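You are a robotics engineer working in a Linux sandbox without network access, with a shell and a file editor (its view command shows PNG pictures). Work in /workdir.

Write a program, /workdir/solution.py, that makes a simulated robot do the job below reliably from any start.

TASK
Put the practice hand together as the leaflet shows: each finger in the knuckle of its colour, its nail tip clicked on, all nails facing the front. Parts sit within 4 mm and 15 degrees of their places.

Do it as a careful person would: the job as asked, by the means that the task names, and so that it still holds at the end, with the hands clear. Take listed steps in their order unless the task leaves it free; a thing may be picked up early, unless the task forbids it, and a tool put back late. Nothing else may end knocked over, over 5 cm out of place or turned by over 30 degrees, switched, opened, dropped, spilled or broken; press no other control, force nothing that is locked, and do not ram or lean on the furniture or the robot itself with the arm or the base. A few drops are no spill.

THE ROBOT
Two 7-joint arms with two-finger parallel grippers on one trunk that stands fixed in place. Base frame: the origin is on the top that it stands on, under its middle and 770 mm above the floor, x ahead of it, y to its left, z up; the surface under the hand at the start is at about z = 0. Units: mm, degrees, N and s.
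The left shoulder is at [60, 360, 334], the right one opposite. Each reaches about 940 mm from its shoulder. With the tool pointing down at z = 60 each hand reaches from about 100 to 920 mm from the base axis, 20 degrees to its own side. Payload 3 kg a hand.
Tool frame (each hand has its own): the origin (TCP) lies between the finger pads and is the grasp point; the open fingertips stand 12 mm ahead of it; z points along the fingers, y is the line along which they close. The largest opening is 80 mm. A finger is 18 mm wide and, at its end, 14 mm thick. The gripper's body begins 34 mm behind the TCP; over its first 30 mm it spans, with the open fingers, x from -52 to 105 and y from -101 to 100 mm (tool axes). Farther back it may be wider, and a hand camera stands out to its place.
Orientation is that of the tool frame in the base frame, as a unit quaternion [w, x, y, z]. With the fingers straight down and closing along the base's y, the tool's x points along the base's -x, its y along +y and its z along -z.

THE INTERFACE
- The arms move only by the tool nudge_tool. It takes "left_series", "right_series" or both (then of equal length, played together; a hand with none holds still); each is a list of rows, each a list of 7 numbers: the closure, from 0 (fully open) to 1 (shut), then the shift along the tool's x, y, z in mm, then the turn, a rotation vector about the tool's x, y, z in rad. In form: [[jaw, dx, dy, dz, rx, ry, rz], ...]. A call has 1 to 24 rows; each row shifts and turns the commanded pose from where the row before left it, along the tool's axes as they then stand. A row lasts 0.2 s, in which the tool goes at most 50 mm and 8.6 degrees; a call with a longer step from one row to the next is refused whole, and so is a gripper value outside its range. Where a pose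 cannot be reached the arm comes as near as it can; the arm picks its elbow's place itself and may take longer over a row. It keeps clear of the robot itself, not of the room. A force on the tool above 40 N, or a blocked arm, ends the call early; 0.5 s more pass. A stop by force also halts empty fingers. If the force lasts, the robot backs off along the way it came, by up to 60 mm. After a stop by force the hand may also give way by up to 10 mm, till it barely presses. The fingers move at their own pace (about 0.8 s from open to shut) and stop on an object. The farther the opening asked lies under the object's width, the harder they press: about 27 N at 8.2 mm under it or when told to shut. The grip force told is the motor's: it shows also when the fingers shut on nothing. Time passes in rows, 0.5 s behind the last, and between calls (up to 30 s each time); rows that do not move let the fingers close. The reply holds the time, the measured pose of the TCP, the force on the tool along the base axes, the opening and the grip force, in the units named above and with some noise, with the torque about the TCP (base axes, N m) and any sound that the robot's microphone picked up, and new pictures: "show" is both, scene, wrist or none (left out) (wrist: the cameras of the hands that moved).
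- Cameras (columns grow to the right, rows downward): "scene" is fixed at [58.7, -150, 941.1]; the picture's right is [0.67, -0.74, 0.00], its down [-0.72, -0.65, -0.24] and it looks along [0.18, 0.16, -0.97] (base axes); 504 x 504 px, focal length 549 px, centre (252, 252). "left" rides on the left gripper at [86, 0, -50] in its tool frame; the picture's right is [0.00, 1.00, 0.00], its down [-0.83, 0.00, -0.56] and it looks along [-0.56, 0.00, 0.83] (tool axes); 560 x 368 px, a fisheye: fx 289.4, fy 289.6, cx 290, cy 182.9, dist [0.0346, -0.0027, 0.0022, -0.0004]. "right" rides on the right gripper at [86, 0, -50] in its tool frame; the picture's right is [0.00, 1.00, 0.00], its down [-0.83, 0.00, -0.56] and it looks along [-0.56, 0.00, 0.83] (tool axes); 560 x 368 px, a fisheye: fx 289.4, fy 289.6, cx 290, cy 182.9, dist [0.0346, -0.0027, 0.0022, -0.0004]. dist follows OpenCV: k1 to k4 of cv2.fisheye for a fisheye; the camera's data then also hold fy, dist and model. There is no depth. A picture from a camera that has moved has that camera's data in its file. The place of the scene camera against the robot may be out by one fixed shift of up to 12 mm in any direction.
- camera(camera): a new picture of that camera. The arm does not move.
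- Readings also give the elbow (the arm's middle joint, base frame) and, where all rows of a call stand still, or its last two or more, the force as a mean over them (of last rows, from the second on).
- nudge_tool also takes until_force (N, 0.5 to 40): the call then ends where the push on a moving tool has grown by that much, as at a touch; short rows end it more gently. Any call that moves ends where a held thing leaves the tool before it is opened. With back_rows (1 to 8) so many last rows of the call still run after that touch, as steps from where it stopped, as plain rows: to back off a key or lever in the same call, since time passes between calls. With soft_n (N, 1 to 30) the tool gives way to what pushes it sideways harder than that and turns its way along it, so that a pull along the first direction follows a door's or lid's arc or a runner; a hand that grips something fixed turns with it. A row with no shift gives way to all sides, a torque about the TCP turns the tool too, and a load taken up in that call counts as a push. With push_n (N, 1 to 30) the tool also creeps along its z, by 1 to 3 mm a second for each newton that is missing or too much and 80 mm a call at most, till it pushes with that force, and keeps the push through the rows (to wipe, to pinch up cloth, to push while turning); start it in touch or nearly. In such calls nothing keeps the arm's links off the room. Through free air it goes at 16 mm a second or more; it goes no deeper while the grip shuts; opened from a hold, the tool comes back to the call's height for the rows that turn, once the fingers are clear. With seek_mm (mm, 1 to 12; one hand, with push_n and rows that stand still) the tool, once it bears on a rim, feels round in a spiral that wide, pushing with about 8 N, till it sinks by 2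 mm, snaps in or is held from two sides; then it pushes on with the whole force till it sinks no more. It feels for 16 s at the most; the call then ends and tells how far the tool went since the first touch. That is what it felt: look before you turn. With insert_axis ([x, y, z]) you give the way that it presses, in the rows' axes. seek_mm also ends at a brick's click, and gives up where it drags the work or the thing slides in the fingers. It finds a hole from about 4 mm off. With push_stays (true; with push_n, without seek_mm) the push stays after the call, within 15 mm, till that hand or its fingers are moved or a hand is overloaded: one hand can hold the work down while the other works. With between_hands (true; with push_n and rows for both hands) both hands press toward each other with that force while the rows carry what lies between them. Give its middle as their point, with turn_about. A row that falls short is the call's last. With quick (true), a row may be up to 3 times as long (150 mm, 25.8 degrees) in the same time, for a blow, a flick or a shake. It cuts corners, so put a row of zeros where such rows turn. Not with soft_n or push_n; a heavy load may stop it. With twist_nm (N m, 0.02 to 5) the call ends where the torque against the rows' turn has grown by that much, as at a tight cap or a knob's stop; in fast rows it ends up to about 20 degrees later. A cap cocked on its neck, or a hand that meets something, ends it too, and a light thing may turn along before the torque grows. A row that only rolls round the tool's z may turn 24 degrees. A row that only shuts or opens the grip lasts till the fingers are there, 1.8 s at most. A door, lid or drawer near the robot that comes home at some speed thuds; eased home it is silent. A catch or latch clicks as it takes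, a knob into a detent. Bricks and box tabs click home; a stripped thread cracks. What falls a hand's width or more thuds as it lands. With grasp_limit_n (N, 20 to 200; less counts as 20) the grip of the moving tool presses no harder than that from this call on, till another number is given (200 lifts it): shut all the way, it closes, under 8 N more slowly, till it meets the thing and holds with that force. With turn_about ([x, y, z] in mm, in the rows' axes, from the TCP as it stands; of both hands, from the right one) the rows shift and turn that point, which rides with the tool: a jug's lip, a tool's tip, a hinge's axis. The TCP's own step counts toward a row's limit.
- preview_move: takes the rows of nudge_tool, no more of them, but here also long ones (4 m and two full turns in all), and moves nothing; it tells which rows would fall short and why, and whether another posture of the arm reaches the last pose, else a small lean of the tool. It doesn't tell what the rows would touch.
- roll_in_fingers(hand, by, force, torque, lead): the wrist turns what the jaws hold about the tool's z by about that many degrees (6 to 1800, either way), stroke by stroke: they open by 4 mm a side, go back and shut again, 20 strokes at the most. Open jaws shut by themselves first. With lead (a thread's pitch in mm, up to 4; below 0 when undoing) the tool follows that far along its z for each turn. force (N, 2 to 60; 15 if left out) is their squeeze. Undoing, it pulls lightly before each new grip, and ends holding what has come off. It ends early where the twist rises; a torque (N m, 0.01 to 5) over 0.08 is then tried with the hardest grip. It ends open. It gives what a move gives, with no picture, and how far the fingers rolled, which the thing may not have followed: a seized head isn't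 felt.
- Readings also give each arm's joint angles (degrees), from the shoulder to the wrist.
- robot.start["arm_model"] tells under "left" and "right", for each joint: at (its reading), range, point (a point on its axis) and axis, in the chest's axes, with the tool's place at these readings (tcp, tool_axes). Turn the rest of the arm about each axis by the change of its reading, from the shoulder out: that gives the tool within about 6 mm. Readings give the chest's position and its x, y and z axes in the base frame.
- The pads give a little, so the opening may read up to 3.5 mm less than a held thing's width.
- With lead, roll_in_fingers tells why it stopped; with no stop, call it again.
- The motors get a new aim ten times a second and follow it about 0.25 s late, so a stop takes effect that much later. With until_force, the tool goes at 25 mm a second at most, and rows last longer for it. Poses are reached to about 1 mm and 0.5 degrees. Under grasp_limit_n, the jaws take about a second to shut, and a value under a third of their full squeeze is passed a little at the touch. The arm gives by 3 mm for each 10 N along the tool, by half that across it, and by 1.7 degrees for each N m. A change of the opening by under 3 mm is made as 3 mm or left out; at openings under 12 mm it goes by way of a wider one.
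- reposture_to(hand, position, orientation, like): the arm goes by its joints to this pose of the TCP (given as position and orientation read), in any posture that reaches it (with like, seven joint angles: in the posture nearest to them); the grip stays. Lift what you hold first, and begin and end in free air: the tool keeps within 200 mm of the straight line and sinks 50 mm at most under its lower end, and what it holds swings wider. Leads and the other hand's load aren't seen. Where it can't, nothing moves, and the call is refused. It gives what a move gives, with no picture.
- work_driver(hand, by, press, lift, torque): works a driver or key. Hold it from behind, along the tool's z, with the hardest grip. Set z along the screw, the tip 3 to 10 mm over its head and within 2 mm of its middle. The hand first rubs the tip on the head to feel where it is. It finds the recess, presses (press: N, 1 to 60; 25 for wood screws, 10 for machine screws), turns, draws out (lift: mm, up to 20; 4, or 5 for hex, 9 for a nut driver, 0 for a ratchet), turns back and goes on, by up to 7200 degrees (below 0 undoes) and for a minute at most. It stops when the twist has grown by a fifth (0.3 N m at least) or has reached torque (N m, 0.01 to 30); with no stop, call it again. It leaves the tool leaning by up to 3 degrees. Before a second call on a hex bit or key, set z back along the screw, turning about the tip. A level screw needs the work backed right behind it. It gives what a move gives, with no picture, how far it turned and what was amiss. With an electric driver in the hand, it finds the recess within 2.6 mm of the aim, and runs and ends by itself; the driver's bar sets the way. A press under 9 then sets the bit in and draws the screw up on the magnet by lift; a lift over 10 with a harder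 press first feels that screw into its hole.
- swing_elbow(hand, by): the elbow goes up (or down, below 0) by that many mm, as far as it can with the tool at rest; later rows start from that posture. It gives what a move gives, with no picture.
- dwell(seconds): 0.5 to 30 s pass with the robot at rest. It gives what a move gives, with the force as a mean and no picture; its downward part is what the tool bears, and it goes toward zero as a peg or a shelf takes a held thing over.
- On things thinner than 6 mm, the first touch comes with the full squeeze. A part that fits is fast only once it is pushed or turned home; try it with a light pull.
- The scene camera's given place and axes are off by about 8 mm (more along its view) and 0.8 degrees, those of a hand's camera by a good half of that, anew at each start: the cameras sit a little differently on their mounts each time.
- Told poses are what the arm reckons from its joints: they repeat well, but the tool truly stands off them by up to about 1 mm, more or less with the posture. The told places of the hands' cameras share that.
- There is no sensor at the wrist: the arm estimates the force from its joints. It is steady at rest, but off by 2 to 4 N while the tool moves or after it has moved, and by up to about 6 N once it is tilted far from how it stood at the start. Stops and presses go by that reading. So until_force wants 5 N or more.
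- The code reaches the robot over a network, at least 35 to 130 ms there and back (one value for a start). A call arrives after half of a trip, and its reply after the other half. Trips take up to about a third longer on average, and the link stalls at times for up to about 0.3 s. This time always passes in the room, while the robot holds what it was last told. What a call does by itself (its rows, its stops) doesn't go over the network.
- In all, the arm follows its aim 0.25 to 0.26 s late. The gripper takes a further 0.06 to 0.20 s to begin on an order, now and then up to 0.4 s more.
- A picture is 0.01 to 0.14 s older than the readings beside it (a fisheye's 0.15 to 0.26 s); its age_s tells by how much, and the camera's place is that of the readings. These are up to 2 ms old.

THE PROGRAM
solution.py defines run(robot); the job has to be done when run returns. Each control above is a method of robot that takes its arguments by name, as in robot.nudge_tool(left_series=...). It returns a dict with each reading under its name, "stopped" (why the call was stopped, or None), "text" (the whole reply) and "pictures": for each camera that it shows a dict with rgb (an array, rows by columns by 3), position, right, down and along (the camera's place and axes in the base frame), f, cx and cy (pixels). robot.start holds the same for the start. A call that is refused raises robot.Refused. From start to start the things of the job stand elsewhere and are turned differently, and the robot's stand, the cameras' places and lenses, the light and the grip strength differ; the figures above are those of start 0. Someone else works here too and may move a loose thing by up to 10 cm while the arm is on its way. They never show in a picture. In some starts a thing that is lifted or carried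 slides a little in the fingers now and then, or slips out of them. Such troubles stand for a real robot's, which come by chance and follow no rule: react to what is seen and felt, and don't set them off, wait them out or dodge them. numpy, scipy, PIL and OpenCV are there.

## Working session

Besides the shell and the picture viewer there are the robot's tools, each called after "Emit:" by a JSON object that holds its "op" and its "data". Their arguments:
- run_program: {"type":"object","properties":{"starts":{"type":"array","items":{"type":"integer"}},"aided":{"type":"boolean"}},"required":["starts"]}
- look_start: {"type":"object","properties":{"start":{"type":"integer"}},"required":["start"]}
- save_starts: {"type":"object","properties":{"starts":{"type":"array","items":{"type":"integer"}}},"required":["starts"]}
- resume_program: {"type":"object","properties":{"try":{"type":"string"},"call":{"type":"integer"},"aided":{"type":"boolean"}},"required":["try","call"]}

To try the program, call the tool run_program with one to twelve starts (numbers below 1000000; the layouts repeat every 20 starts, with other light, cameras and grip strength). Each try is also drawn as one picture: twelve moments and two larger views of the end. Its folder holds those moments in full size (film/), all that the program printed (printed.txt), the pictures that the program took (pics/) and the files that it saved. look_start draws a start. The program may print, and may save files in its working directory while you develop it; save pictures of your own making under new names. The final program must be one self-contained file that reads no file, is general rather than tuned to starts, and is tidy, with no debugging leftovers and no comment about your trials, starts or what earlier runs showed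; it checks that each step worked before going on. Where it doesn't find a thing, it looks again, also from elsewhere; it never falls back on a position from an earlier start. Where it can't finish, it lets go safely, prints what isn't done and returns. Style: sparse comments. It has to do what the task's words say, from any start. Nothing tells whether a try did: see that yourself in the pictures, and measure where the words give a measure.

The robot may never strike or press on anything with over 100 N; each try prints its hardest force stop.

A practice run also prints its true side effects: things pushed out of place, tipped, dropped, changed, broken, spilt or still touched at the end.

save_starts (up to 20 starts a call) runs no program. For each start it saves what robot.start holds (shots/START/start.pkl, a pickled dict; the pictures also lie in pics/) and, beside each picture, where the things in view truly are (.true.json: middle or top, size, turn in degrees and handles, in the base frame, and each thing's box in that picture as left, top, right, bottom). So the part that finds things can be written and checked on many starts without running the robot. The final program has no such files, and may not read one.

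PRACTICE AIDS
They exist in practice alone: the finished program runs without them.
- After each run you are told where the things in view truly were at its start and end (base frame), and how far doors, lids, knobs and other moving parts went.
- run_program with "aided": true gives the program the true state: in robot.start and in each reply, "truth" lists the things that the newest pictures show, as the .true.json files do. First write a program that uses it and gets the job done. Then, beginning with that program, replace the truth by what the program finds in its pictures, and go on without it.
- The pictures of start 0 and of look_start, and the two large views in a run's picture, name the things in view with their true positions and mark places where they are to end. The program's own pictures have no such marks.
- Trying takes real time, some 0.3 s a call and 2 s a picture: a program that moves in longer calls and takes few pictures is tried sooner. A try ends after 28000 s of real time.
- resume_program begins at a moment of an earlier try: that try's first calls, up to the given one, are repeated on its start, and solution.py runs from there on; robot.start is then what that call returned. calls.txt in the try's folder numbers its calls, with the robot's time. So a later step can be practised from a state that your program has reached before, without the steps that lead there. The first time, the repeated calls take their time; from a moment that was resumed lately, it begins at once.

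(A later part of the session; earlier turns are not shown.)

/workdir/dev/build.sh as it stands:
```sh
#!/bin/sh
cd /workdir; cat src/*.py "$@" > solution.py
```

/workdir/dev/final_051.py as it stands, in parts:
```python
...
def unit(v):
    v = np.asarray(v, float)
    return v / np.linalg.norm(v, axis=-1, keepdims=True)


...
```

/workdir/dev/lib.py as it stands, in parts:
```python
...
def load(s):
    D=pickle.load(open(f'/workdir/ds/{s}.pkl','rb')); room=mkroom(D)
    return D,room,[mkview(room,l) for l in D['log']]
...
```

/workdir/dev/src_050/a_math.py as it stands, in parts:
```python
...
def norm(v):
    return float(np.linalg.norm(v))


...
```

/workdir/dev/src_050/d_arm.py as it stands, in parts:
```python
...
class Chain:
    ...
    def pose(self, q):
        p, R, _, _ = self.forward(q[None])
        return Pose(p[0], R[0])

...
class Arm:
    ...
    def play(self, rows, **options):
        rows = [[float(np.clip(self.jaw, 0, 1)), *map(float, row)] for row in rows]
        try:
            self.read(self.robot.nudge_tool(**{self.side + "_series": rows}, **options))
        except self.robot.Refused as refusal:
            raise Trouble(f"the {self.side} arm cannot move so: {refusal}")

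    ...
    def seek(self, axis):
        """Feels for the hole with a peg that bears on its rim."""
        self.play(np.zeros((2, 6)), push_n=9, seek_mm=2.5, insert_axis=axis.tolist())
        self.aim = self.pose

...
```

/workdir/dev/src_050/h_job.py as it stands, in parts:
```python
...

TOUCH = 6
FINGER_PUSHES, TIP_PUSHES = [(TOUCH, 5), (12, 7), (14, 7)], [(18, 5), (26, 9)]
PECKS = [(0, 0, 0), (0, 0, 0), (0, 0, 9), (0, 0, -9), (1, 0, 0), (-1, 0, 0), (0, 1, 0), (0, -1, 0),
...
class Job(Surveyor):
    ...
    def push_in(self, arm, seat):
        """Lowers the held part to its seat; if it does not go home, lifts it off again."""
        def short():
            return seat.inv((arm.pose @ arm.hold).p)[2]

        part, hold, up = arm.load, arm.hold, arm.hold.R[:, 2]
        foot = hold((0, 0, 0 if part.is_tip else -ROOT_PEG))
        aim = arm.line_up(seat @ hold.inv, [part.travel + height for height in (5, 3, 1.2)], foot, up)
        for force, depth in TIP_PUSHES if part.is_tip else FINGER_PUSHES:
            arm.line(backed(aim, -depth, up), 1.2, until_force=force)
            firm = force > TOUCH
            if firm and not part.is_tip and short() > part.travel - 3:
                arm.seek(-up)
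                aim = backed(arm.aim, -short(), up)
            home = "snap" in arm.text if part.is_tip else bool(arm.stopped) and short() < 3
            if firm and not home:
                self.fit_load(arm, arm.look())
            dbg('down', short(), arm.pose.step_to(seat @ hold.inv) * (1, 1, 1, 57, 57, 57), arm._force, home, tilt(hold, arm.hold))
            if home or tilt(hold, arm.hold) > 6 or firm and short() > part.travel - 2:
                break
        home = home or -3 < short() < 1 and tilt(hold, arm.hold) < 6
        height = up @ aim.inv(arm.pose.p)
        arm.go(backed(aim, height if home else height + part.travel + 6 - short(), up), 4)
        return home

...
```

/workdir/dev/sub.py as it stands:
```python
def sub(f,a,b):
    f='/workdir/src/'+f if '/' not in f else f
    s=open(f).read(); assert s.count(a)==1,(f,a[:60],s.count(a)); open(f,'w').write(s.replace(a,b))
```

Emit:
{"op": "resume_program", "data": {"try": "051_start156", "call": 240}}

```text
start 156: the program ran to its end; ended at 522 s after 47 calls; force stops 0; side effects: wj thumb is still touched; picture: runs/054_start156/film.png
truly, at the start (base frame, mm): practice hand middle [300.0, -34.0, 66.0], turned -78.0 degrees; practice thumb middle [331.0, 261.0, 29.0], turned -90.0 degrees; practice index finger middle [308.0, 153.0, 40.0], turned -122.0 degrees; practice middle finger middle [262.0, 248.0, 45.0], turned -94.0 degrees; practice ring finger middle [320.0, 207.0, 42.0], turned -77.0 degrees; practice little finger middle [250.0, 193.0, 34.0], turned -112.0 degrees; red nail tip middle [238.0, -201.0, 31.0], turned -103.0 degrees; yellow nail tip middle [302.0, -240.0, 20.0], turned 98.0 degrees; green nail tip middle [241.0, -285.0, 21.0], turned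 -98.0 degrees; blue nail tip middle [302.0, -172.0, 31.0], turned -96.0 degrees; purple nail tip middle [306.0, -282.0, 31.0], turned -74.0 degrees; practice hand leaflet middle [579.0, -136.0, 133.0], turned -72.0 degrees; nail tip board middle [274.0, -228.0, 9.0], turned -88.0 degrees; hair roller middle [350.0, -754.0, 133.0], turned -180.0 degrees; hair roller middle [300.0, -754.0, 133.0], turned -180.0 degrees
truly, at the end (base frame, mm): practice hand middle [297.0, -51.0, 66.0], turned -75.0 degrees; practice thumb middle [279.0, 16.0, 98.0], turned -74.0 degrees; practice index finger middle [288.0, -13.0, 147.0], turned -75.0 degrees; practice middle finger middle [295.0, -40.0, 156.0], turned -75.0 degrees; practice ring finger middle [302.0, -67.0, 150.0], turned -75.0 degrees; practice little finger middle [308.0, -92.0, 133.0], turned -75.0 degrees; red nail tip middle [238.0, -201.0, 31.0], turned -103.0 degrees; yellow nail tip middle [302.0, -240.0, 20.0], turned 98.0 degrees; green nail tip middle [241.0, -285.0, 21.0], turned -98.0 degrees; blue nail tip middle [302.0, -172.0, 31.0], turned -96.0 degrees; purple nail tip middle [306.0, -282.0, 31.0], turned -74.0 degrees; finger block middle [290.0, 212.0, 10.0], turned -102.0 degrees; nail tip board middle [274.0, -228.0, 9.0], turned -88.0 degrees; practice hand leaflet middle [579.0, -136.0, 133.0], turned -72.0 degrees
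plain second push -12.0
0.7 (1.6, 0) before [ 1.   0.3 12.6] [0.0, 0.2, -0.3] after [0.7 1.1 0.6] dz -0.1 t 4 True
      end [ 0.4  1.4 -0.1]
0.7 (-1.6, 0) before [-0.8 -0.3  7.4] [2.6, 2.5, 1.0] after [-0.8 -0.3  7.4] dz 6.4 t 0 False
      end [-1.3 -1.1  0.1]
0.7 (0, 1.6) before [-0.2  1.2 12.1] [-0.4, 1.3, 9.7] after [-0.2  0.7  0.8] dz 0.3 t 3 True
      end [-0.2  0.7 -0.2]
0.7 (0, -1.6) before [ 0.2 -1.   8. ] [-1.3, 3.6, -1.0] after [ 0.2 -1.   8. ] dz 7.3 t 0 False
      end [ 0.4 -1.2  0.3]
0.7 (0, 0) before [ 0.  -0.1  7.6] [-0.4, 2.4, -0.6] after [-3.6  1.4  0.4] dz -0.4 t 17 False
      end [-4.   0.5 -0.5]
0.45 (1.6, 0) before [ 0.4  0.4 12. ] [-0.2, 0.6, 0.7] after [-1.7 -7.6 -4.7] dz 0.2 t 17 False
      end [ 0.2 -9.2  0.1]
0.45 (-1.6, 0) before [-1.5  0.   7.5] [-0.8, 3.9, 0.3] after [-1.5  0.   7.5] dz 6.3 t 0 False
      end [-1.3  0.   0.4]
0.45 (0, 1.6) before [ 0.   1.5 12.8] [-1.1, 0.8, 1.4] after [0.5 1.4 1.2] dz 0.2 t 4 True
      end [0.1 1.8 0. ]
0.45 (0, -1.6) before [ 0.2 -1.3  7.9] [-1.1, 3.0, -0.6] after [ 0.2 -1.3  7.9] dz 7.3 t 0 False
      end [ 0.6 -2.4 -0.4]
0.45 (0, 0) before [ 0.3 -0.2  7.6] [-1.1, 2.8, -0.1] after [-3.8 -6.7 -4.3] dz 0.0 t 12 False
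      end [-2.  -8.6  0. ]
```

```bash
cd /workdir/dev; cat > /tmp/p.py <<'EOF'
from sub import sub
sub('h_job.py', '''TOUCH = 6
FINGER_PUSHES, TIP_PUSHES = [(TOUCH, 5), (12, 7), (14, 7)], [(18, 5), (26, 9)]''',
'''TOUCH, FIRM = 6, 12
FINGER_PUSHES, TIP_PUSHES = [(TOUCH, 5), (11, 7), (FIRM, 7), (14, 7)], [(18, 5), (26, 9)]''')
sub('h_job.py', "firm = force > TOUCH", "firm = force >= FIRM")
sub('d_arm.py', '''        """Feels for the hole with a peg that bears on its rim."""
        self.play(np.zeros((2, 6)), push_n=9, seek_mm=2.5, insert_axis=axis.tolist())''',
'''        """Feels for the hole with a peg on its rim. It presses nearly straight down, lest the work slide away."""
        self.play(np.zeros((2, 6)), push_n=9, seek_mm=2.5, insert_axis=unit(axis - 2.5 * self.pose.R[2]).tolist())''')
EOF
PYTHONPATH=. python3 /tmp/p.py; cd ..; cp dev/final_051.py solution.py; grep -n 'thumb finger' runs/050_start139/log.txt | cut -c1-150 | head -24; grep -l 'out of reach @' runs/04[3-9]*/log.txt runs/050*/log.txt | while read f; do echo $f; grep 'out of reach @' $f | cut -c1-200; done
```

```text
76:c71 t118 r100 confirm thumb finger 0.74 [200. 182.  11.]
89:c80 t142 r121 confirm thumb finger 0.71 [200. 182.  11.]
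100:     thumb finger [200.  181.9  10.7] z-0.01 yaw-93 
199:c218 t339 r327 fetch thumb finger right 2.69 False
204:c223 t347 r334 shares thumb finger 0.17 0.20
205:c223 t347 r334 trouble#37 the thumb finger is not where it was @ assemble:1684 step:1711 fetch:1726
261:c284 t440 r438 confirm thumb finger 0.00 [149. 267.  11.]
272:c289 t455 r452 confirm thumb finger 0.70 [150. 266.  11.]
283:     thumb finger [149.7 265.9  10.6] z0.00 yaw-103 
289:c289 t455 r481 fetch thumb finger right 4.79 False
292:c294 t480 r493 shares thumb finger 0.72 0.97
293:c297 t490 r502 fit#39 thumb finger 0.59 [  0.74   1.21  -1.08   1.35  -0.62 -27.14]
297:c303 t499 r516 set down thumb finger [443.03 164.96  17.04]
308:c318 t537 r549 confirm thumb finger 0.72 [443. 180.  11.]
310:c318 t537 r570 fetch thumb finger left 5.96 False
319:c326 t568 r586 shares thumb finger 0.75 0.93
320:c329 t578 r592 fit#40 thumb finger 0.69 [-0.27 -0.3  -0.09 -3.07  0.26 33.43]
324:c337 t588 r602 load#41 thumb finger 0.70 [-0.43  0.31 -0.6   0.09 -0.44 -0.85]
325:c337 t588 r612 handover thumb finger 2.76 [403.58   5.03 331.45] [400.   -17.32 347.32]
334:c348 t609 r632 fit#42 thumb finger 0.70 [ -0.56   0.28   3.94  -3.45  -3.59 160.62]
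335:c349 t611 r642 handover thumb finger 4.50 [403.58   5.03 271.45] [400.   -17.32 287.32]
344:c361 t632 r663 fit#43 thumb finger 0.74 [-0.52 -0.01  4.14 -2.26  1.91  0.14]
348:c369 t642 r673 load#44 thumb finger 0.77 [ 0.66  0.43  0.06  0.2   1.24 -0.07]
353:c374 t651 r684 load#45 thumb finger 0.76 [ 0.13 -0.02 -0.17 -0.03 -0.16  0.41]
runs/046_start125/log.txt
c388 t675 r698 trouble#52 the right arm was stopped: out of reach @ assemble:1651 step:1679 relocate:1868 fetch:1686 take_over:1185 travel:1115 rise:1129 go:941
runs/046_start131/log.txt
c444 t666 r650 trouble#108 the right arm was stopped: out of reach @ assemble:1651 step:1667 insert:1791 let_go:1857 go:941
runs/050_start145/log.txt
c571 t912 r957 trouble#92 the right arm was stopped: out of reach @ assemble:1684 step:1700 insert:1826 push_in:1868 go:941
```

```bash
cd /workdir; sh dev/build.sh dev/dbg.py; cat > dev/judge.py <<'EOF'
"""Checks pasted 'truly, at the end' lines (stdin: one per line, prefixed by start) against the limits."""
import re, sys, numpy as np
D = {'thumb': (-63.6, 90, -33), 'index': (-35.8, 127, -8), 'middle': (-11, 131, 0), 'ring': (14, 128, 6), 'little': (38, 119, 14)}
EOF
```

```text
(no output)
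```

Emit:
{"op": "run_program", "data": {"starts": [160,161,162,163,164,165,166,167,168,169,170,171]}}

```text
start 160: the program ran to its end; ended at 791 s after 514 calls; force stops 0; side effects: none; picture: runs/055_start160/film.png
truly, at the start (base frame, mm): practice hand middle [256.0, 20.0, 66.0], turned -91.0 degrees; practice thumb middle [354.0, 272.0, 29.0], turned -91.0 degrees; practice index finger middle [329.0, 164.0, 40.0], turned -123.0 degrees; practice middle finger middle [284.0, 260.0, 45.0], turned -95.0 degrees; practice ring finger middle [341.0, 218.0, 42.0], turned -78.0 degrees; practice little finger middle [272.0, 205.0, 34.0], turned -113.0 degrees; red nail tip middle [249.0, -212.0, 31.0], turned -118.0 degrees; yellow nail tip middle [287.0, -240.0, 20.0], turned 167.0 degrees; green nail tip middle [245.0, -278.0, 21.0], turned -127.0 degrees; blue nail tip middle [318.0, -201.0, 31.0], turned -111.0 degrees; purple nail tip middle [293.0, -308.0, 31.0], turned -89.0 degrees; practice hand leaflet middle [597.0, -126.0, 133.0], turned -103.0 degrees; nail tip board middle [277.0, -248.0, 9.0], turned -103.0 degrees
truly, at the end (base frame, mm): practice hand middle [256.0, 20.0, 66.0], turned -91.0 degrees; practice thumb middle [258.0, 90.0, 98.0], turned -94.0 degrees; practice index finger middle [257.0, 59.0, 147.0], turned -91.0 degrees; practice middle finger middle [256.0, 31.0, 156.0], turned -92.0 degrees; practice ring finger middle [255.0, 4.0, 150.0], turned -92.0 degrees; practice little finger middle [255.0, -21.0, 133.0], turned -92.0 degrees; red nail tip middle [258.0, 110.0, 125.0], turned -96.0 degrees; yellow nail tip middle [257.0, 64.0, 192.0], turned -93.0 degrees; green nail tip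 middle [256.0, 31.0, 206.0], turned -89.0 degrees; blue nail tip middle [255.0, 0.0, 197.0], turned -92.0 degrees; purple nail tip middle [254.0, -31.0, 170.0], turned -91.0 degrees
the practice hand is complete

start 161: the program ran to its end; ended at 727 s after 470 calls; force stops 0; side effects: none; picture: runs/055_start161/film.png
truly, at the start (base frame, mm): practice hand middle [244.0, -8.0, 66.0], turned -105.0 degrees; practice thumb middle [346.0, 368.0, 10.0], turned -1.0 degrees; practice index finger middle [329.0, 174.0, 40.0], turned -112.0 degrees; practice middle finger middle [267.0, 259.0, 45.0], turned -84.0 degrees; practice ring finger middle [331.0, 229.0, 42.0], turned -67.0 degrees; practice little finger middle [265.0, 203.0, 34.0], turned -102.0 degrees; red nail tip middle [222.0, -195.0, 31.0], turned -102.0 degrees; yellow nail tip middle [288.0, -220.0, 31.0], turned -77.0 degrees; green nail tip middle [225.0, -251.0, 31.0], turned -65.0 degrees; blue nail tip middle [286.0, -165.0, 31.0], turned -95.0 degrees; purple nail tip middle [291.0, -275.0, 31.0], turned -73.0 degrees; practice hand leaflet middle [614.0, -90.0, 133.0], turned -93.0 degrees
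truly, at the end (base frame, mm): practice hand middle [244.0, -8.0, 66.0], turned -105.0 degrees; practice thumb middle [262.0, 60.0, 98.0], turned -105.0 degrees; practice index finger middle [254.0, 29.0, 147.0], turned -106.0 degrees; practice middle finger middle [247.0, 2.0, 156.0], turned -102.0 degrees; practice ring finger middle [240.0, -24.0, 150.0], turned -102.0 degrees; practice little finger middle [233.0, -50.0, 133.0], turned -105.0 degrees; red nail tip middle [267.0, 79.0, 125.0], turned -104.0 degrees; yellow nail tip middle [255.0, 35.0, 192.0], turned -103.0 degrees; green nail tip middle [247.0, 3.0, 206.0], turned -106.0 degrees; blue nail tip middle [239.0, -28.0, 197.0], turned -104.0 degrees; purple nail tip middle [229.0, -61.0, 170.0], turned -103.0 degrees
the practice hand is complete

start 162: the program ran to its end; ended at 751 s after 493 calls; force stops 0; side effects: none; picture: runs/055_start162/film.png
truly, at the start (base frame, mm): practice hand middle [274.0, 33.0, 66.0], turned -82.0 degrees; practice thumb middle [300.0, 366.0, 10.0], turned -178.0 degrees; practice index finger middle [325.0, 171.0, 40.0], turned -110.0 degrees; practice middle finger middle [260.0, 254.0, 45.0], turned -82.0 degrees; practice ring finger middle [325.0, 226.0, 42.0], turned -65.0 degrees; practice little finger middle [260.0, 198.0, 34.0], turned -100.0 degrees; red nail tip middle [251.0, -215.0, 21.0], turned 150.0 degrees; yellow nail tip middle [324.0, -235.0, 31.0], turned -81.0 degrees; green nail tip middle [259.0, -262.0, 31.0], turned -69.0 degrees; blue nail tip middle [325.0, -180.0, 31.0], turned -99.0 degrees; purple nail tip middle [323.0, -290.0, 31.0], turned -77.0 degrees; practice hand leaflet middle [598.0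, -145.0, 133.0], turned -107.0 degrees; nail tip board middle [295.0, -234.0, 9.0], turned -91.0 degrees
truly, at the end (base frame, mm): practice hand middle [274.0, 33.0, 66.0], turned -82.0 degrees; practice thumb middle [264.0, 103.0, 98.0], turned -82.0 degrees; practice index finger middle [268.0, 72.0, 147.0], turned -82.0 degrees; practice middle finger middle [272.0, 44.0, 156.0], turned -82.0 degrees; practice ring finger middle [276.0, 17.0, 150.0], turned -82.0 degrees; practice little finger middle [280.0, -8.0, 133.0], turned -82.0 degrees; red nail tip middle [261.0, 122.0, 125.0], turned -81.0 degrees; yellow nail tip middle [267.0, 77.0, 191.0], turned -80.0 degrees; green nail tip middle [272.0, 44.0, 206.0], turned -84.0 degrees; blue nail tip middle [277.0, 13.0, 197.0], turned -82.0 degrees; purple nail tip middle [281.0, -17.0, 170.0], turned -82.0 degrees
the practice hand is complete

start 163: the program ran to its end; ended at 1171 s after 697 calls; force stops 0; side effects: none; picture: runs/055_start163/film.png
truly, at the start (base frame, mm): practice hand middle [243.0, 23.0, 66.0], turned -126.0 degrees; practice thumb middle [364.0, 286.0, 29.0], turned -96.0 degrees; practice index finger middle [329.0, 182.0, 40.0], turned -128.0 degrees; practice middle finger middle [293.0, 281.0, 45.0], turned -100.0 degrees; practice ring finger middle [346.0, 234.0, 42.0], turned -83.0 degrees; practice little finger middle [276.0, 228.0, 34.0], turned -118.0 degrees; red nail tip middle [236.0, -219.0, 31.0], turned -110.0 degrees; yellow nail tip middle [298.0, -253.0, 31.0], turned -85.0 degrees; green nail tip middle [231.0, -275.0, 31.0], turned -73.0 degrees; blue nail tip middle [280.0, -206.0, 20.0], turned -79.0 degrees;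 purple nail tip middle [293.0, -308.0, 31.0], turned -81.0 degrees; practice hand leaflet middle [615.0, -128.0, 133.0], turned -83.0 degrees; hair roller middle [350.0, -754.0, 133.0], turned -180.0 degrees
truly, at the end (base frame, mm): practice hand middle [244.0, 23.0, 66.0], turned -126.0 degrees; practice thumb middle [285.0, 80.0, 98.0], turned -126.0 degrees; practice index finger middle [266.0, 55.0, 147.0], turned -126.0 degrees; practice middle finger middle [250.0, 32.0, 156.0], turned -126.0 degrees; practice ring finger middle [234.0, 10.0, 150.0], turned -127.0 degrees; practice little finger middle [218.0, -12.0, 133.0], turned -126.0 degrees; red nail tip middle [296.0, 97.0, 125.0], turned -131.0 degrees; yellow nail tip middle [269.0, 59.0, 191.0], turned -124.0 degrees; green nail tip middle [250.0, 32.0, 206.0], turned -125.0 degrees; blue nail tip middle [232.0, 7.0, 197.0], turned -123.0 degrees; purple nail tip middle [211.0, -21.0, 170.0], turned -124.0 degrees
no part that is due can be found and reached
the middle nail tip is not where it was
the practice hand is complete

start 164: the program ran to its end; ended at 1088 s after 676 calls; force stops 0; side effects: none; picture: runs/055_start164/film.png
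truly, at the start (base frame, mm): practice hand middle [335.0, 29.0, 66.0], turned -117.0 degrees; practice thumb middle [392.0, 302.0, 10.0], turned -83.0 degrees; practice index finger middle [317.0, 182.0, 40.0], turned -103.0 degrees; practice middle finger middle [243.0, 256.0, 45.0], turned -75.0 degrees; practice ring finger middle [311.0, 236.0, 42.0], turned -58.0 degrees; practice little finger middle [250.0, 200.0, 34.0], turned -93.0 degrees; red nail tip middle [228.0, -239.0, 31.0], turned -91.0 degrees; yellow nail tip middle [298.0, -250.0, 31.0], turned -66.0 degrees; green nail tip middle [253.0, -283.0, 21.0], turned -106.0 degrees; blue nail tip middle [284.0, -197.0, 31.0], turned -84.0 degrees; purple nail tip middle [311.0, -304.0, 31.0], turned -62.0 degrees; practice hand leaflet middle [616.0, -79.0, 133.0], turned -100.0 degrees; nail tip board middle [269.0, -257.0, 9.0], turned -76.0 degrees; finger block middle [281.0, 233.0, 10.0], turned -83.0 degrees
truly, at the end (base frame, mm): practice hand middle [334.0, 27.0, 66.0], turned -117.0 degrees; practice thumb middle [366.0, 89.0, 98.0], turned -117.0 degrees; practice index finger middle [352.0, 62.0, 147.0], turned -117.0 degrees; practice middle finger middle [339.0, 36.0, 156.0], turned -116.0 degrees; practice ring finger middle [326.0, 12.0, 150.0], turned -117.0 degrees; practice little finger middle [314.0, -11.0, 133.0], turned -117.0 degrees; red nail tip middle [375.0, 107.0, 125.0], turned -118.0 degrees; yellow nail tip middle [354.0, 67.0, 192.0], turned -117.0 degrees; green nail tip middle [339.0, 37.0, 206.0], turned -120.0 degrees; blue nail tip middle [325.0, 10.0, 197.0], turned -114.0 degrees; purple nail tip middle [308.0, -21.0, 170.0], turned -117.0 degrees
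the left arm was stopped: out of reach
the thumb nail tip slipped out
the practice hand is complete

start 165: the program ran to its end; ended at 1157 s after 722 calls; force stops 0; side effects: none; picture: runs/055_start165/film.png
truly, at the start (base frame, mm): practice hand middle [315.0, -30.0, 66.0], turned 22.0 degrees; practice thumb middle [239.0, 356.0, 10.0], turned 6.0 degrees; practice index finger middle [340.0, 175.0, 40.0], turned -102.0 degrees; practice middle finger middle [263.0, 248.0, 45.0], turned -74.0 degrees; practice ring finger middle [332.0, 229.0, 42.0], turned -57.0 degrees; practice little finger middle [272.0, 192.0, 34.0], turned -92.0 degrees; red nail tip middle [230.0, -245.0, 31.0], turned -81.0 degrees; yellow nail tip middle [301.0, -244.0, 31.0], turned -56.0 degrees; green nail tip middle [252.0, -276.0, 21.0], turned -129.0 degrees; blue nail tip middle [279.0, -194.0, 31.0], turned -74.0 degrees; purple nail tip middle [308.0, -294.0, 20.0], turned 151.0 degrees; practice hand leaflet middle [602.0, -42.0, 133.0], turned -72.0 degrees; nail tip board middle [274.0, -256.0, 9.0], turned -66.0 degrees
truly, at the end (base frame, mm): practice hand middle [315.0, -30.0, 66.0], turned 22.0 degrees; practice thumb middle [250.0, -56.0, 98.0], turned 22.0 degrees; practice index finger middle [280.0, -44.0, 147.0], turned 23.0 degrees; practice middle finger middle [305.0, -34.0, 156.0], turned 24.0 degrees; practice ring finger middle [330.0, -24.0, 150.0], turned 23.0 degrees; practice little finger middle [354.0, -14.0, 133.0], turned 23.0 degrees; red nail tip middle [232.0, -64.0, 125.0], turned 21.0 degrees; yellow nail tip middle [275.0, -47.0, 192.0], turned 21.0 degrees; green nail tip middle [306.0, -34.0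, 206.0], turned 24.0 degrees; blue nail tip middle [334.0, -23.0, 197.0], turned 20.0 degrees; purple nail tip middle [363.0, -11.0, 170.0], turned 20.0 degrees
the ring nail tip slipped out
the practice hand is complete

start 166: the program ran to its end; ended at 805 s after 507 calls; force stops 0; side effects: none; picture: runs/055_start166/film.png
truly, at the start (base frame, mm): practice hand middle [260.0, -4.0, 66.0], turned -175.0 degrees; practice thumb middle [379.0, 227.0, 10.0], turned -89.0 degrees; practice index finger middle [305.0, 180.0, 40.0], turned -111.0 degrees; practice middle finger middle [242.0, 264.0, 45.0], turned -83.0 degrees; practice ring finger middle [306.0, 235.0, 42.0], turned -66.0 degrees; practice little finger middle [241.0, 208.0, 34.0], turned -101.0 degrees; red nail tip middle [255.0, -217.0, 31.0], turned -105.0 degrees; yellow nail tip middle [320.0, -246.0, 31.0], turned -80.0 degrees; green nail tip middle [240.0, -265.0, 21.0], turned -31.0 degrees; blue nail tip middle [320.0, -191.0, 31.0], turned -98.0 degrees; purple nail tip middle [303.0, -296.0, 20.0], turned 19.0 degrees; practice hand leaflet middle [601.0, -86.0, 133.0], turned -108.0 degrees; nail tip board middle [290.0, -246.0, 9.0], turned -90.0 degrees; hair roller middle [350.0, -754.0, 133.0], turned -180.0 degrees; finger block middle [276.0, 235.0, 10.0], turned -91.0 degrees; hair roller middle [300.0, -754.0, 133.0], turned -180.0 degrees
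truly, at the end (base frame, mm): practice hand middle [260.0, -4.0, 66.0], turned -175.0 degrees; practice thumb middle [330.0, 2.0, 98.0], turned -175.0 degrees; practice index finger middle [299.0, -1.0, 147.0], turned -175.0 degrees; practice middle finger middle [271.0, -4.0, 156.0], turned -176.0 degrees; practice ring finger middle [244.0, -6.0, 150.0], turned -174.0 degrees; practice little finger middle [218.0, -8.0, 133.0], turned -175.0 degrees; red nail tip middle [350.0, 4.0, 125.0], turned -174.0 degrees; yellow nail tip middle [304.0, 0.0, 192.0], turned -172.0 degrees; green nail tip middle [271.0, -3.0, 206.0], turned -172.0 degrees; blue nail tip middle [240.0, -6.0, 197.0], turned -174.0 degrees; purple nail tip middle [208.0, -9.0, 170.0], turned -177.0 degrees
the practice hand is complete

start 167: the program ran to its end; ended at 751 s after 498 calls; force stops 0; side effects: none; picture: runs/055_start167/film.png
truly, at the start (base frame, mm): practice hand middle [230.0, -21.0, 66.0], turned -105.0 degrees; practice thumb middle [170.0, 171.0, 24.0], turned 26.0 degrees; practice index finger middle [301.0, 177.0, 40.0], turned -117.0 degrees; practice middle finger middle [247.0, 268.0, 45.0], turned -89.0 degrees; practice ring finger middle [308.0, 232.0, 42.0], turned -72.0 degrees; practice little finger middle [240.0, 213.0, 34.0], turned -107.0 degrees; red nail tip middle [201.0, -216.0, 31.0], turned -100.0 degrees; yellow nail tip middle [271.0, -222.0, 20.0], turned -126.0 degrees; green nail tip middle [193.0, -254.0, 21.0], turned -102.0 degrees; blue nail tip middle [263.0, -184.0, 31.0], turned -93.0 degrees; purple nail tip middle [272.0, -294.0, 31.0], turned -71.0 degrees; practice hand leaflet middle [527.0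, -162.0, 133.0], turned -79.0 degrees
truly, at the end (base frame, mm): practice hand middle [230.0, -21.0, 66.0], turned -105.0 degrees; practice thumb middle [248.0, 47.0, 98.0], turned -105.0 degrees; practice index finger middle [240.0, 16.0, 147.0], turned -104.0 degrees; practice middle finger middle [233.0, -11.0, 156.0], turned -106.0 degrees; practice ring finger middle [225.0, -36.0, 150.0], turned -106.0 degrees; practice little finger middle [218.0, -61.0, 133.0], turned -106.0 degrees; red nail tip middle [253.0, 66.0, 125.0], turned -104.0 degrees; yellow nail tip middle [241.0, 22.0, 192.0], turned -108.0 degrees; green nail tip middle [233.0, -11.0, 206.0], turned -107.0 degrees; blue nail tip middle [224.0, -40.0, 197.0], turned -105.0 degrees; purple nail tip middle [216.0, -70.0, 170.0], turned -106.0 degrees
the practice hand is complete

start 168: the program ran to its end; ended at 874 s after 572 calls; force stops 0; side effects: none; picture: runs/055_start168/film.png
truly, at the start (base frame, mm): practice hand middle [271.0, -33.0, 66.0], turned -93.0 degrees; practice thumb middle [212.0, 362.0, 10.0], turned 180.0 degrees; practice index finger middle [341.0, 171.0, 40.0], turned -105.0 degrees; practice middle finger middle [269.0, 249.0, 45.0], turned -77.0 degrees; practice ring finger middle [337.0, 226.0, 42.0], turned -60.0 degrees; practice little finger middle [274.0, 193.0, 34.0], turned -95.0 degrees; red nail tip middle [228.0, -207.0, 21.0], turned -153.0 degrees; yellow nail tip middle [301.0, -235.0, 31.0], turned -86.0 degrees; green nail tip middle [234.0, -257.0, 31.0], turned -74.0 degrees; blue nail tip middle [301.0, -196.0, 20.0], turned 20.0 degrees; purple nail tip middle [282.0, -280.0, 20.0], turned -28.0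 degrees; practice hand leaflet middle [621.0, -55.0, 133.0], turned -89.0 degrees; nail tip board middle [272.0, -232.0, 9.0], turned -96.0 degrees; finger block middle [307.0, 224.0, 10.0], turned -85.0 degrees; hair roller middle [350.0, -754.0, 133.0], turned 180.0 degrees
truly, at the end (base frame, mm): practice hand middle [271.0, -33.0, 66.0], turned -93.0 degrees; practice thumb middle [274.0, 37.0, 98.0], turned -93.0 degrees; practice index finger middle [273.0, 5.0, 147.0], turned -91.0 degrees; practice middle finger middle [272.0, -22.0, 156.0], turned -92.0 degrees; practice ring finger middle [270.0, -49.0, 150.0], turned -93.0 degrees; practice little finger middle [269.0, -76.0, 133.0], turned -92.0 degrees; red nail tip middle [274.0, 57.0, 125.0], turned -93.0 degrees; yellow nail tip middle [273.0, 11.0, 192.0], turned -89.0 degrees; green nail tip middle [271.0, -22.0, 206.0], turned -93.0 degrees; blue nail tip middle [270.0, -53.0, 197.0], turned -93.0 degrees; purple nail tip middle [268.0, -88.0, 170.0], turned -91.0 degrees
the practice hand is complete

start 169: the program ran to its end; ended at 801 s after 532 calls; force stops 0; side effects: none; picture: runs/055_start169/film.png
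truly, at the start (base frame, mm): practice hand middle [298.0, -32.0, 66.0], turned -77.0 degrees; practice thumb middle [300.0, 321.0, 24.0], turned -90.0 degrees; practice index finger middle [344.0, 165.0, 40.0], turned -114.0 degrees; practice middle finger middle [284.0, 251.0, 45.0], turned -86.0 degrees; practice ring finger middle [347.0, 219.0, 42.0], turned -69.0 degrees; practice little finger middle [280.0, 196.0, 34.0], turned -104.0 degrees; red nail tip middle [235.0, -196.0, 21.0], turned 98.0 degrees; yellow nail tip middle [313.0, -248.0, 31.0], turned -86.0 degrees; green nail tip middle [246.0, -269.0, 31.0], turned -74.0 degrees; blue nail tip middle [319.0, -193.0, 31.0], turned -104.0 degrees; purple nail tip middle [308.0, -302.0, 31.0], turned -82.0 degrees; practice hand leaflet middle [643.0, -113.0, 133.0], turned -103.0 degrees; hair roller middle [350.0, -754.0, 133.0], turned 180.0 degrees; hair roller middle [300.0, -754.0, 133.0], turned 180.0 degrees
truly, at the end (base frame, mm): practice hand middle [298.0, -32.0, 66.0], turned -77.0 degrees; practice thumb middle [282.0, 36.0, 98.0], turned -77.0 degrees; practice index finger middle [289.0, 6.0, 147.0], turned -78.0 degrees; practice middle finger middle [295.0, -22.0, 156.0], turned -76.0 degrees; practice ring finger middle [301.0, -48.0, 150.0], turned -76.0 degrees; practice little finger middle [307.0, -74.0, 133.0], turned -77.0 degrees; red nail tip middle [278.0, 56.0, 125.0], turned -75.0 degrees; yellow nail tip middle [288.0, 11.0, 191.0], turned -76.0 degrees; green nail tip middle [295.0, -22.0, 206.0], turned -79.0 degrees; blue nail tip middle [302.0, -52.0, 197.0], turned -78.0 degrees; purple nail tip middle [309.0, -86.0, 170.0], turned -77.0 degrees
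the index nail tip is not seen in its place
the practice hand is complete

start 170: the program ran to its end; ended at 739 s after 476 calls; force stops 0; side effects: none; picture: runs/055_start170/film.png
truly, at the start (base frame, mm): practice hand middle [321.0, 0.0, 66.0], turned -36.0 degrees; practice thumb middle [370.0, 234.0, 24.0], turned -131.0 degrees; practice index finger middle [281.0, 186.0, 40.0], turned -120.0 degrees; practice middle finger middle [232.0, 279.0, 45.0], turned -92.0 degrees; practice ring finger middle [291.0, 240.0, 42.0], turned -75.0 degrees; practice little finger middle [222.0, 224.0, 34.0], turned -110.0 degrees; red nail tip middle [245.0, -201.0, 31.0], turned -112.0 degrees; yellow nail tip middle [307.0, -236.0, 31.0], turned -87.0 degrees; green nail tip middle [239.0, -257.0, 31.0], turned -75.0 degrees; blue nail tip middle [293.0, -182.0, 20.0], turned -31.0 degrees; purple nail tip middle [300.0, -291.0, 31.0], turned -83.0 degrees; practice hand leaflet middle [637.0, -162.0, 133.0], turned -79.0 degrees; nail tip board middle [277.0, -233.0, 9.0], turned -97.0 degrees
truly, at the end (base frame, mm): practice hand middle [321.0, 0.0, 66.0], turned -36.0 degrees; practice thumb middle [264.0, 41.0, 98.0], turned -36.0 degrees; practice index finger middle [290.0, 23.0, 147.0], turned -36.0 degrees; practice middle finger middle [312.0, 7.0, 156.0], turned -40.0 degrees; practice ring finger middle [334.0, -10.0, 150.0], turned -36.0 degrees; practice little finger middle [356.0, -26.0, 133.0], turned -36.0 degrees; red nail tip middle [248.0, 53.0, 125.0], turned -35.0 degrees; yellow nail tip middle [285.0, 26.0, 192.0], turned -34.0 degrees; green nail tip middle [312.0, 6.0, 206.0], turned -38.0 degrees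; blue nail tip middle [337.0, -13.0, 197.0], turned -38.0 degrees; purple nail tip middle [365.0, -33.0, 170.0], turned -35.0 degrees
the practice hand is complete

start 171: the program ran to its end; ended at 751 s after 468 calls; force stops 0; side effects: none; picture: runs/055_start171/film.png
truly, at the start (base frame, mm): practice hand middle [282.0, 3.0, 66.0], turned -135.0 degrees; practice thumb middle [367.0, 146.0, 24.0], turned -51.0 degrees; practice index finger middle [299.0, 186.0, 40.0], turned -109.0 degrees; practice middle finger middle [232.0, 267.0, 45.0], turned -81.0 degrees; practice ring finger middle [297.0, 241.0, 42.0], turned -64.0 degrees; practice little finger middle [233.0, 211.0, 34.0], turned -99.0 degrees; red nail tip middle [232.0, -188.0, 21.0], turned -17.0 degrees; yellow nail tip middle [310.0, -215.0, 31.0], turned -85.0 degrees; green nail tip middle [243.0, -237.0, 31.0], turned -73.0 degrees; blue nail tip middle [314.0, -160.0, 31.0], turned -103.0 degrees; purple nail tip middle [306.0, -269.0, 31.0], turned -81.0 degrees; practice hand leaflet middle [576.0, -169.0, 133.0], turned -101.0 degrees
truly, at the end (base frame, mm): practice hand middle [282.0, 3.0, 66.0], turned -135.0 degrees; practice thumb middle [331.0, 53.0, 98.0], turned -135.0 degrees; practice index finger middle [309.0, 30.0, 147.0], turned -134.0 degrees; practice middle finger middle [290.0, 11.0, 156.0], turned -135.0 degrees; practice ring finger middle [271.0, -9.0, 150.0], turned -133.0 degrees; practice little finger middle [252.0, -28.0, 133.0], turned -134.0 degrees; red nail tip middle [345.0, 67.0, 125.0], turned -132.0 degrees; yellow nail tip middle [313.0, 34.0, 192.0], turned -132.0 degrees; green nail tip middle [289.0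, 11.0, 206.0], turned -133.0 degrees; blue nail tip middle [268.0, -11.0, 197.0], turned -136.0 degrees; purple nail tip middle [243.0, -36.0, 170.0], turned -134.0 degrees
the practice hand is complete
```

```bash
cd /workdir; ls start0/pics shots/0 shots/0/pics 2>/dev/null; python3 - <<'EOF'
import json,glob
f=glob.glob('/workdir/shots/0/**/*scene*.true.json',recursive=True)[0]
for t in json.load(open(f)): print(json.dumps(t)[:260])
EOF
grep -n 'little nail tip\|snap' runs/055_start161/log.txt | cut -c1-120 | tail -14
```

```text
shots/0:
pics
start.pkl

shots/0/pics:
000_left.json
000_left.png
000_left.true.json
000_right.json
000_right.png
000_right.true.json
000_scene.json
000_scene.png
000_scene.true.json

start0/pics:
000_left.json
000_left.png
000_right.json
000_right.png
000_scene.json
000_scene.png
"time_s"
"things"
319:c348 t550 r814   !nudge_tool ['heard: snap']
345:c382 t598 r911   !nudge_tool ['heard: snap']
349:c388 t603 r923 fetch little nail tip left 1.27 True
350:c392 t608 r929 shares little nail tip 0.84 0.77
351:c395 t619 r942 fit#75 little nail tip 0.79 [-0.73  0.21 -0.02  0.01 -0.    0.34]
355:c403 t629 r957 load#76 little nail tip 0.73 [-0.09  0.64  0.21 -0.01  0.01 -1.07]
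358:c406 t632 r964 load#77 little nail tip 0.76 [-0.08 -0.04  0.11  0.02  0.15 -0.46]
361:c409 t637 r973 load#79 little nail tip 0.78 [-0.05  0.02 -0.04 -0.05  0.06 -0.08]
364:c412 t640 r987 load#81 little nail tip 0.78 [ 0.05 -0.    0.01 -0.02 -0.15 -0.14]
370:c416 t647 r1007   !nudge_tool ['heard: snap']
372:c421 t651 r1018 seated#83 little nail tip
373:c421 t651 r1018 shares little nail tip 0.89 0.82
400:c451 t700 r1096   !nudge_tool ['heard: snap']
420:c465 t718 r1115 shares little nail tip 0.85 0.66
```

View /workdir/start0/pics/000_scene.png

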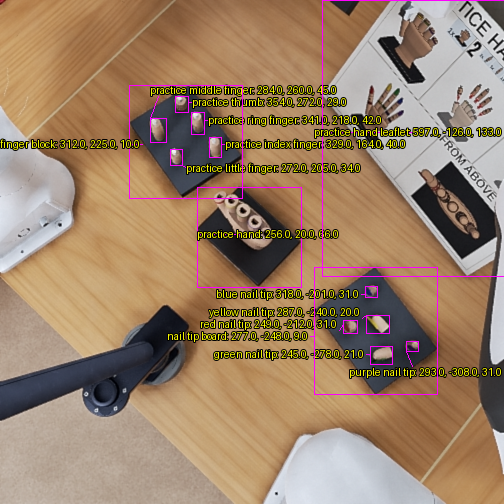

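```bash
cd /workdir; python3 - <<'EOF'
import json
for t in json.load(open('shots/0/pics/000_scene.true.json'))['things'][:2]: print(json.dumps(t)[:330])
EOF
sed -n 412,424p runs/055_start161/calls.txt | tr '\n' ';'; sed -n '364,373p' runs/055_start161/log.txt | cut -c1-150
cat > solution.py <<'EOF'
import numpy as np
from scipy.spatial.transform import Rotation
SIDE, NAME, FINGER, YAW, FAN, OPEN = 'left', 'purple nail tip', 'practice little finger', -105, 14, 27.6
def run(robot):
    S = {'r': robot.start}
    def rot():
        w, x, y, z = S['r'][SIDE + '_orientation']; return Rotation.from_quat([x, y, z, w]).as_matrix()
    def pos(): return np.array(S['r'][SIDE + '_position'])
    def move(d, jaw, step=4, **o):
        n = max(1, int(np.ceil(np.linalg.norm(d) / step))); v = rot().T @ d / n
        S['r'] = robot.nudge_tool(**{SIDE + '_series': [[jaw, *map(float, v), 0, 0, 0]] * n + [[jaw, 0, 0, 0, 0, 0, 0]]}, **o)
    H = Rotation.from_euler('z', YAW, degrees=True).as_matrix()
    K = H @ Rotation.from_euler('y', FAN, degrees=True).as_matrix()
    def truth():
        T = {t['name']: t for t in robot.camera(camera=SIDE)['truth']}
        h = np.array(T['practice hand']['middle'])
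        return [((np.array(T[n]['middle']) - h) @ H + (0, 0, 66)).round(1).tolist() for n in (FINGER, NAME) if n in T]
    p0 = pos(); op = 1 - OPEN / 80
    print('snap', truth(), S['r'][SIDE + '_force'])
    for inward in (0, 1.5, 3, 0, 4.5, 1.5):
        move(p0 + K @ (-inward, 0, 0.8) - pos(), 1)
        held = truth(); at = ((pos() - p0) @ K).round(1); f = (np.array(S['r'][SIDE + '_force']) @ K).round(1)
        move(np.zeros(3), op)
        free = truth()
        robot.dwell(seconds=5)
        print(inward, 'at', at, f, 'held', held[1:], 'free', free[1:], 'later', truth())
        move(np.zeros(3), 1)
        p0 = p0 + K @ (0, 0, 0)
    move(np.zeros(3), op)
EOF
```

```text
{"name": "practice hand", "centre": [256.0, 20.0, 66.0], "size": [150.0, 110.0, 131.0], "yaw": -91.0, "tilt": 0, "foot_top_z": [0.0, 131.0], "box": [197, 187, 301, 287]}
{"name": "practice thumb", "centre": [354.0, 272.0, 29.0], "size": [21.0, 21.0, 48.0], "yaw": -91.0, "tilt": 0, "foot_top_z": [6.0, 53.0], "box": [175, 96, 188, 112]}
412 640.1 s camera;413 641.7 s nudge_tool;414 642.6 s nudge_tool;415 643.4 s nudge_tool;416 646.6 s nudge_tool;417 647.8 s nudge_tool;418 649.0 s nudge_tool;419 650.4 s nudge_tool;420 651.2 s nudge_tool;421 651.3 s camera;422 652.4 s nudge_tool;423 656.1 s nudge_tool;424 657.1 s nudge_tool;c412 t640 r987 load#81 little nail tip 0.78 [ 0.05 -0.    0.01 -0.02 -0.15 -0.14]
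c412 t640 r988 base#82 practice hand 0.75 [-0.38 -0.02 -0.    0.    0.    0.01]
c412 t640 r988 socket 0.70 True [ 0.25 -0.11  0.18  0.24  0.12 -0.58]
c413 t642 r992   step [ 0.16 -0.09 12.98 -0.05  0.02 -0.27] [ 0.17 -0.08]
c414 t643 r995   step [-0.34 -0.11 10.62 -0.05  0.02 -0.27] [-0.33 -0.1 ]
c415 t643 r997   step [-0.21  0.12  9.75 -0.05  0.02 -0.27] [-0.2   0.12]
c416 t647 r1007   !nudge_tool ['heard: snap']
c416 t647 r1007 down -0.81 [ 0.79 -0.17 -0.81 -0.    0.11 -0.1 ] [ 1.1 -0.3  9.9] True 0.00
c421 t651 r1018 seated#83 little nail tip
c421 t651 r1018 shares little nail tip 0.89 0.82
```

Emit:
{"op": "resume_program", "data": {"try": "055_start161", "call": 416, "aided": true}}

```text
start 161: the program crashed; ended at 647 s after 1 calls; force stops 0; side effects: wj little tip is still touched; picture: runs/056_start161/film.png
truly, at the start (base frame, mm): practice hand middle [244.0, -8.0, 66.0], turned -105.0 degrees; practice thumb middle [346.0, 368.0, 10.0], turned -1.0 degrees; practice index finger middle [329.0, 174.0, 40.0], turned -112.0 degrees; practice middle finger middle [267.0, 259.0, 45.0], turned -84.0 degrees; practice ring finger middle [331.0, 229.0, 42.0], turned -67.0 degrees; practice little finger middle [265.0, 203.0, 34.0], turned -102.0 degrees; red nail tip middle [222.0, -195.0, 31.0], turned -102.0 degrees; yellow nail tip middle [288.0, -220.0, 31.0], turned -77.0 degrees; green nail tip middle [225.0, -251.0, 31.0], turned -65.0 degrees; blue nail tip middle [286.0, -165.0, 31.0], turned -95.0 degrees; purple nail tip middle [291.0, -275.0, 31.0], turned -73.0 degrees; practice hand leaflet middle [614.0, -90.0, 133.0], turned -93.0 degrees
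truly, at the end (base frame, mm): practice hand middle [244.0, -8.0, 66.0], turned -105.0 degrees; practice thumb middle [262.0, 59.0, 98.0], turned -105.0 degrees; practice index finger middle [254.0, 29.0, 147.0], turned -106.0 degrees; practice middle finger middle [247.0, 3.0, 156.0], turned -102.0 degrees; practice ring finger middle [240.0, -24.0, 150.0], turned -102.0 degrees; practice little finger middle [233.0, -48.0, 133.0], turned -108.0 degrees; red nail tip middle [222.0, -195.0, 31.0], turned -102.0 degrees; yellow nail tip middle [256.0, 35.0, 192.0], turned -103.0 degrees; green nail tip middle [247.0, 3.0, 206.0], turned -106.0 degrees; blue nail tip middle [239.0, -28.0, 197.0], turned -104.0 degrees; purple nail tip middle [231.0, -57.0, 170.0], turned -107.0 degrees; nail tip board middle [259.0, -221.0, 9.0], turned -87.0 degrees; finger block middle [300.0, 230.0, 10.0], turned -92.0 degrees; practice hand leaflet middle [614.0, -90.0, 133.0], turned -93.0 degrees
Traceback (most recent call last):
  File "solution.py", line 19, in run
    print('snap', truth(), S['r'][SIDE + '_force'])
                  ~~~~~^^
  File "solution.py", line 16, in truth
    h = np.array(T['practice hand']['middle'])
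                 ~~~~~~~~~~~~~~~~~~^^^^^^^^^^
KeyError: 'middle'
```

```bash
cd /workdir; sed -i "s/h = np.array(T\['practice hand'\]\['middle'\])/h = np.array([244, -8, 66])/; s/\['middle'\]) - h) @ H + (0, 0, 66)).round(1).tolist() for/['centre']) - h) @ H + (0, 0, 66)).round(1).tolist() + [T[n]['tilt']] for/" solution.py; cp solution.py dev/flop_exp.py; sed -n 14,18p solution.py
```

```text
    def truth():
        T = {t['name']: t for t in robot.camera(camera=SIDE)['truth']}
        h = np.array([244, -8, 66])
        return [((np.array(T[n]['centre']) - h) @ H + (0, 0, 66)).round(1).tolist() + [T[n]['tilt']] for n in (FINGER, NAME) if n in T]
    p0 = pos(); op = 1 - OPEN / 80
```

Emit:
{"op": "resume_program", "data": {"try": "055_start161", "call": 416, "aided": true}}

```text
start 161: the program ran to its end; ended at 706 s after 44 calls; force stops 0; side effects: none; picture: runs/057_start161/film.png
truly, at the start (base frame, mm): practice hand middle [244.0, -8.0, 66.0], turned -105.0 degrees; practice thumb middle [346.0, 368.0, 10.0], turned -1.0 degrees; practice index finger middle [329.0, 174.0, 40.0], turned -112.0 degrees; practice middle finger middle [267.0, 259.0, 45.0], turned -84.0 degrees; practice ring finger middle [331.0, 229.0, 42.0], turned -67.0 degrees; practice little finger middle [265.0, 203.0, 34.0], turned -102.0 degrees; red nail tip middle [222.0, -195.0, 31.0], turned -102.0 degrees; yellow nail tip middle [288.0, -220.0, 31.0], turned -77.0 degrees; green nail tip middle [225.0, -251.0, 31.0], turned -65.0 degrees; blue nail tip middle [286.0, -165.0, 31.0], turned -95.0 degrees; purple nail tip middle [291.0, -275.0, 31.0], turned -73.0 degrees; practice hand leaflet middle [614.0, -90.0, 133.0], turned -93.0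 degrees
truly, at the end (base frame, mm): practice hand middle [244.0, -8.0, 66.0], turned -105.0 degrees; practice thumb middle [262.0, 59.0, 98.0], turned -105.0 degrees; practice index finger middle [254.0, 29.0, 147.0], turned -106.0 degrees; practice middle finger middle [247.0, 3.0, 156.0], turned -102.0 degrees; practice ring finger middle [240.0, -24.0, 150.0], turned -102.0 degrees; practice little finger middle [233.0, -50.0, 133.0], turned -105.0 degrees; red nail tip middle [222.0, -195.0, 31.0], turned -102.0 degrees; yellow nail tip middle [255.0, 35.0, 191.0], turned -103.0 degrees; green nail tip middle [247.0, 3.0, 206.0], turned -106.0 degrees; blue nail tip middle [239.0, -28.0, 197.0], turned -104.0 degrees; purple nail tip middle [229.0, -60.0, 170.0], turned -105.0 degrees; nail tip board middle [259.0, -221.0, 9.0], turned -87.0 degrees; finger block middle [300.0, 230.0, 10.0], turned -92.0 degrees; practice hand leaflet middle [614.0, -90.0, 133.0], turned -93.0 degrees
snap [[41.5, -0.3, 133.0, 14], [50.7, 0.1, 170.0, 14]] [1.1, -0.3, 9.9]
0 at [-0.3 -0.2 -0.1] [-0.2  1.9  7.4] held [[51.0, -0.8, 170.0, 14]] free [[55.3, -1.7, 170.0, 18]] later [[43.7, -0.7, 133.0, 18], [55.3, -1.7, 170.0, 18]]
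1.5 at [-0.9 -0.6 -0.5] [-0.7  2.4  3.9] held [[51.7, 0.4, 170.0, 15]] free [[55.1, -0.8, 170.0, 18]] later [[43.4, 0.2, 133.0, 18], [55.1, -0.8, 170.0, 18]]
3 at [-3.9  0.1 -0.4] [1.6 0.8 1.3] held [[50.2, 2.1, 171.0, 16]] free [[56.0, -0.5, 170.0, 20]] later [[43.4, 0.2, 133.0, 18], [56.0, -0.5, 170.0, 20]]
0 at [-0.4 -0.4  0.4] [-1.1  3.  -0.9] held [[57.2, 2.9, 172.0, 17]] free [[50.7, 0.1, 171.0, 12]] later [[42.4, -0.0, 133.0, 14], [50.7, 0.1, 171.0, 12]]
4.5 at [-3.9 -0.1  1.7] [1.  2.1 2.3] held [[47.5, 0.3, 172.0, 12]] free [[55.8, 0.5, 170.0, 20]] later [[43.4, 0.2, 133.0, 18], [55.8, 0.5, 170.0, 20]]
1.5 at [-1.5 -0.   0.6] [-2.2  2.2 -0.4] held [[55.7, 4.6, 170.0, 17]] free [[54.8, 0.2, 170.0, 16]] later [[43.4, 0.2, 133.0, 18], [54.8, 0.2, 170.0, 16]]
```

```bash
cd /workdir; cat > solution.py <<'EOF'
import numpy as np
from scipy.spatial.transform import Rotation
SIDE, NAME, FINGER, YAW, FAN, OPEN, HAND = 'left', 'purple nail tip', 'practice little finger', -105, 14, 27.6, (244, -8, 66)
def run(robot):
    S = {'r': robot.start}
    def rot():
        w, x, y, z = S['r'][SIDE + '_orientation']; return Rotation.from_quat([x, y, z, w]).as_matrix()
    def pos(): return np.array(S['r'][SIDE + '_position'])
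    H = Rotation.from_euler('z', YAW, degrees=True).as_matrix()
    K = H @ Rotation.from_euler('y', FAN, degrees=True).as_matrix()
    def move(d, jaw, step=2, turn=0, **o):
        n = max(1, int(np.ceil(np.linalg.norm(d) / step))); v = rot().T @ K @ d / n; w = rot().T @ K[:, 1] * np.radians(turn) / n
        S['r'] = robot.nudge_tool(**{SIDE + '_series': [[jaw, *map(float, v), *map(float, w)]] * n + [[jaw, 0, 0, 0, 0, 0, 0]]}, **o)
    def truth():
        robot.dwell(seconds=0.5)
        T = {t['name']: t for t in robot.camera(camera=SIDE)['truth']}
        return [(round(float((np.array(T[n]['centre']) - HAND) @ H[:, 0]), 1), T[n]['tilt']) for n in (FINGER, NAME) if n in T]
    def state(): return ((pos() - p0) @ K).round(1).tolist(), (np.array(S['r'][SIDE + '_force']) @ K).round(1).tolist(), truth()
    p0 = pos(); op = 1 - OPEN / 80
    print('snap', *state())
    move(np.array([0, 0, 5.]), 1); print(' lifted', *state())
    move(np.array([-1.5, 0, 0]), 1); print(' inward', *state())
    move(np.array([0, 0, -4.]), 1, 1); print(' down', *state())
    move(np.zeros(3), op); print(' free', *state())
    robot.dwell(seconds=20); print(' later', truth())
EOF
cp solution.py dev/flop_exp.py
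```

```text
(no output)
```

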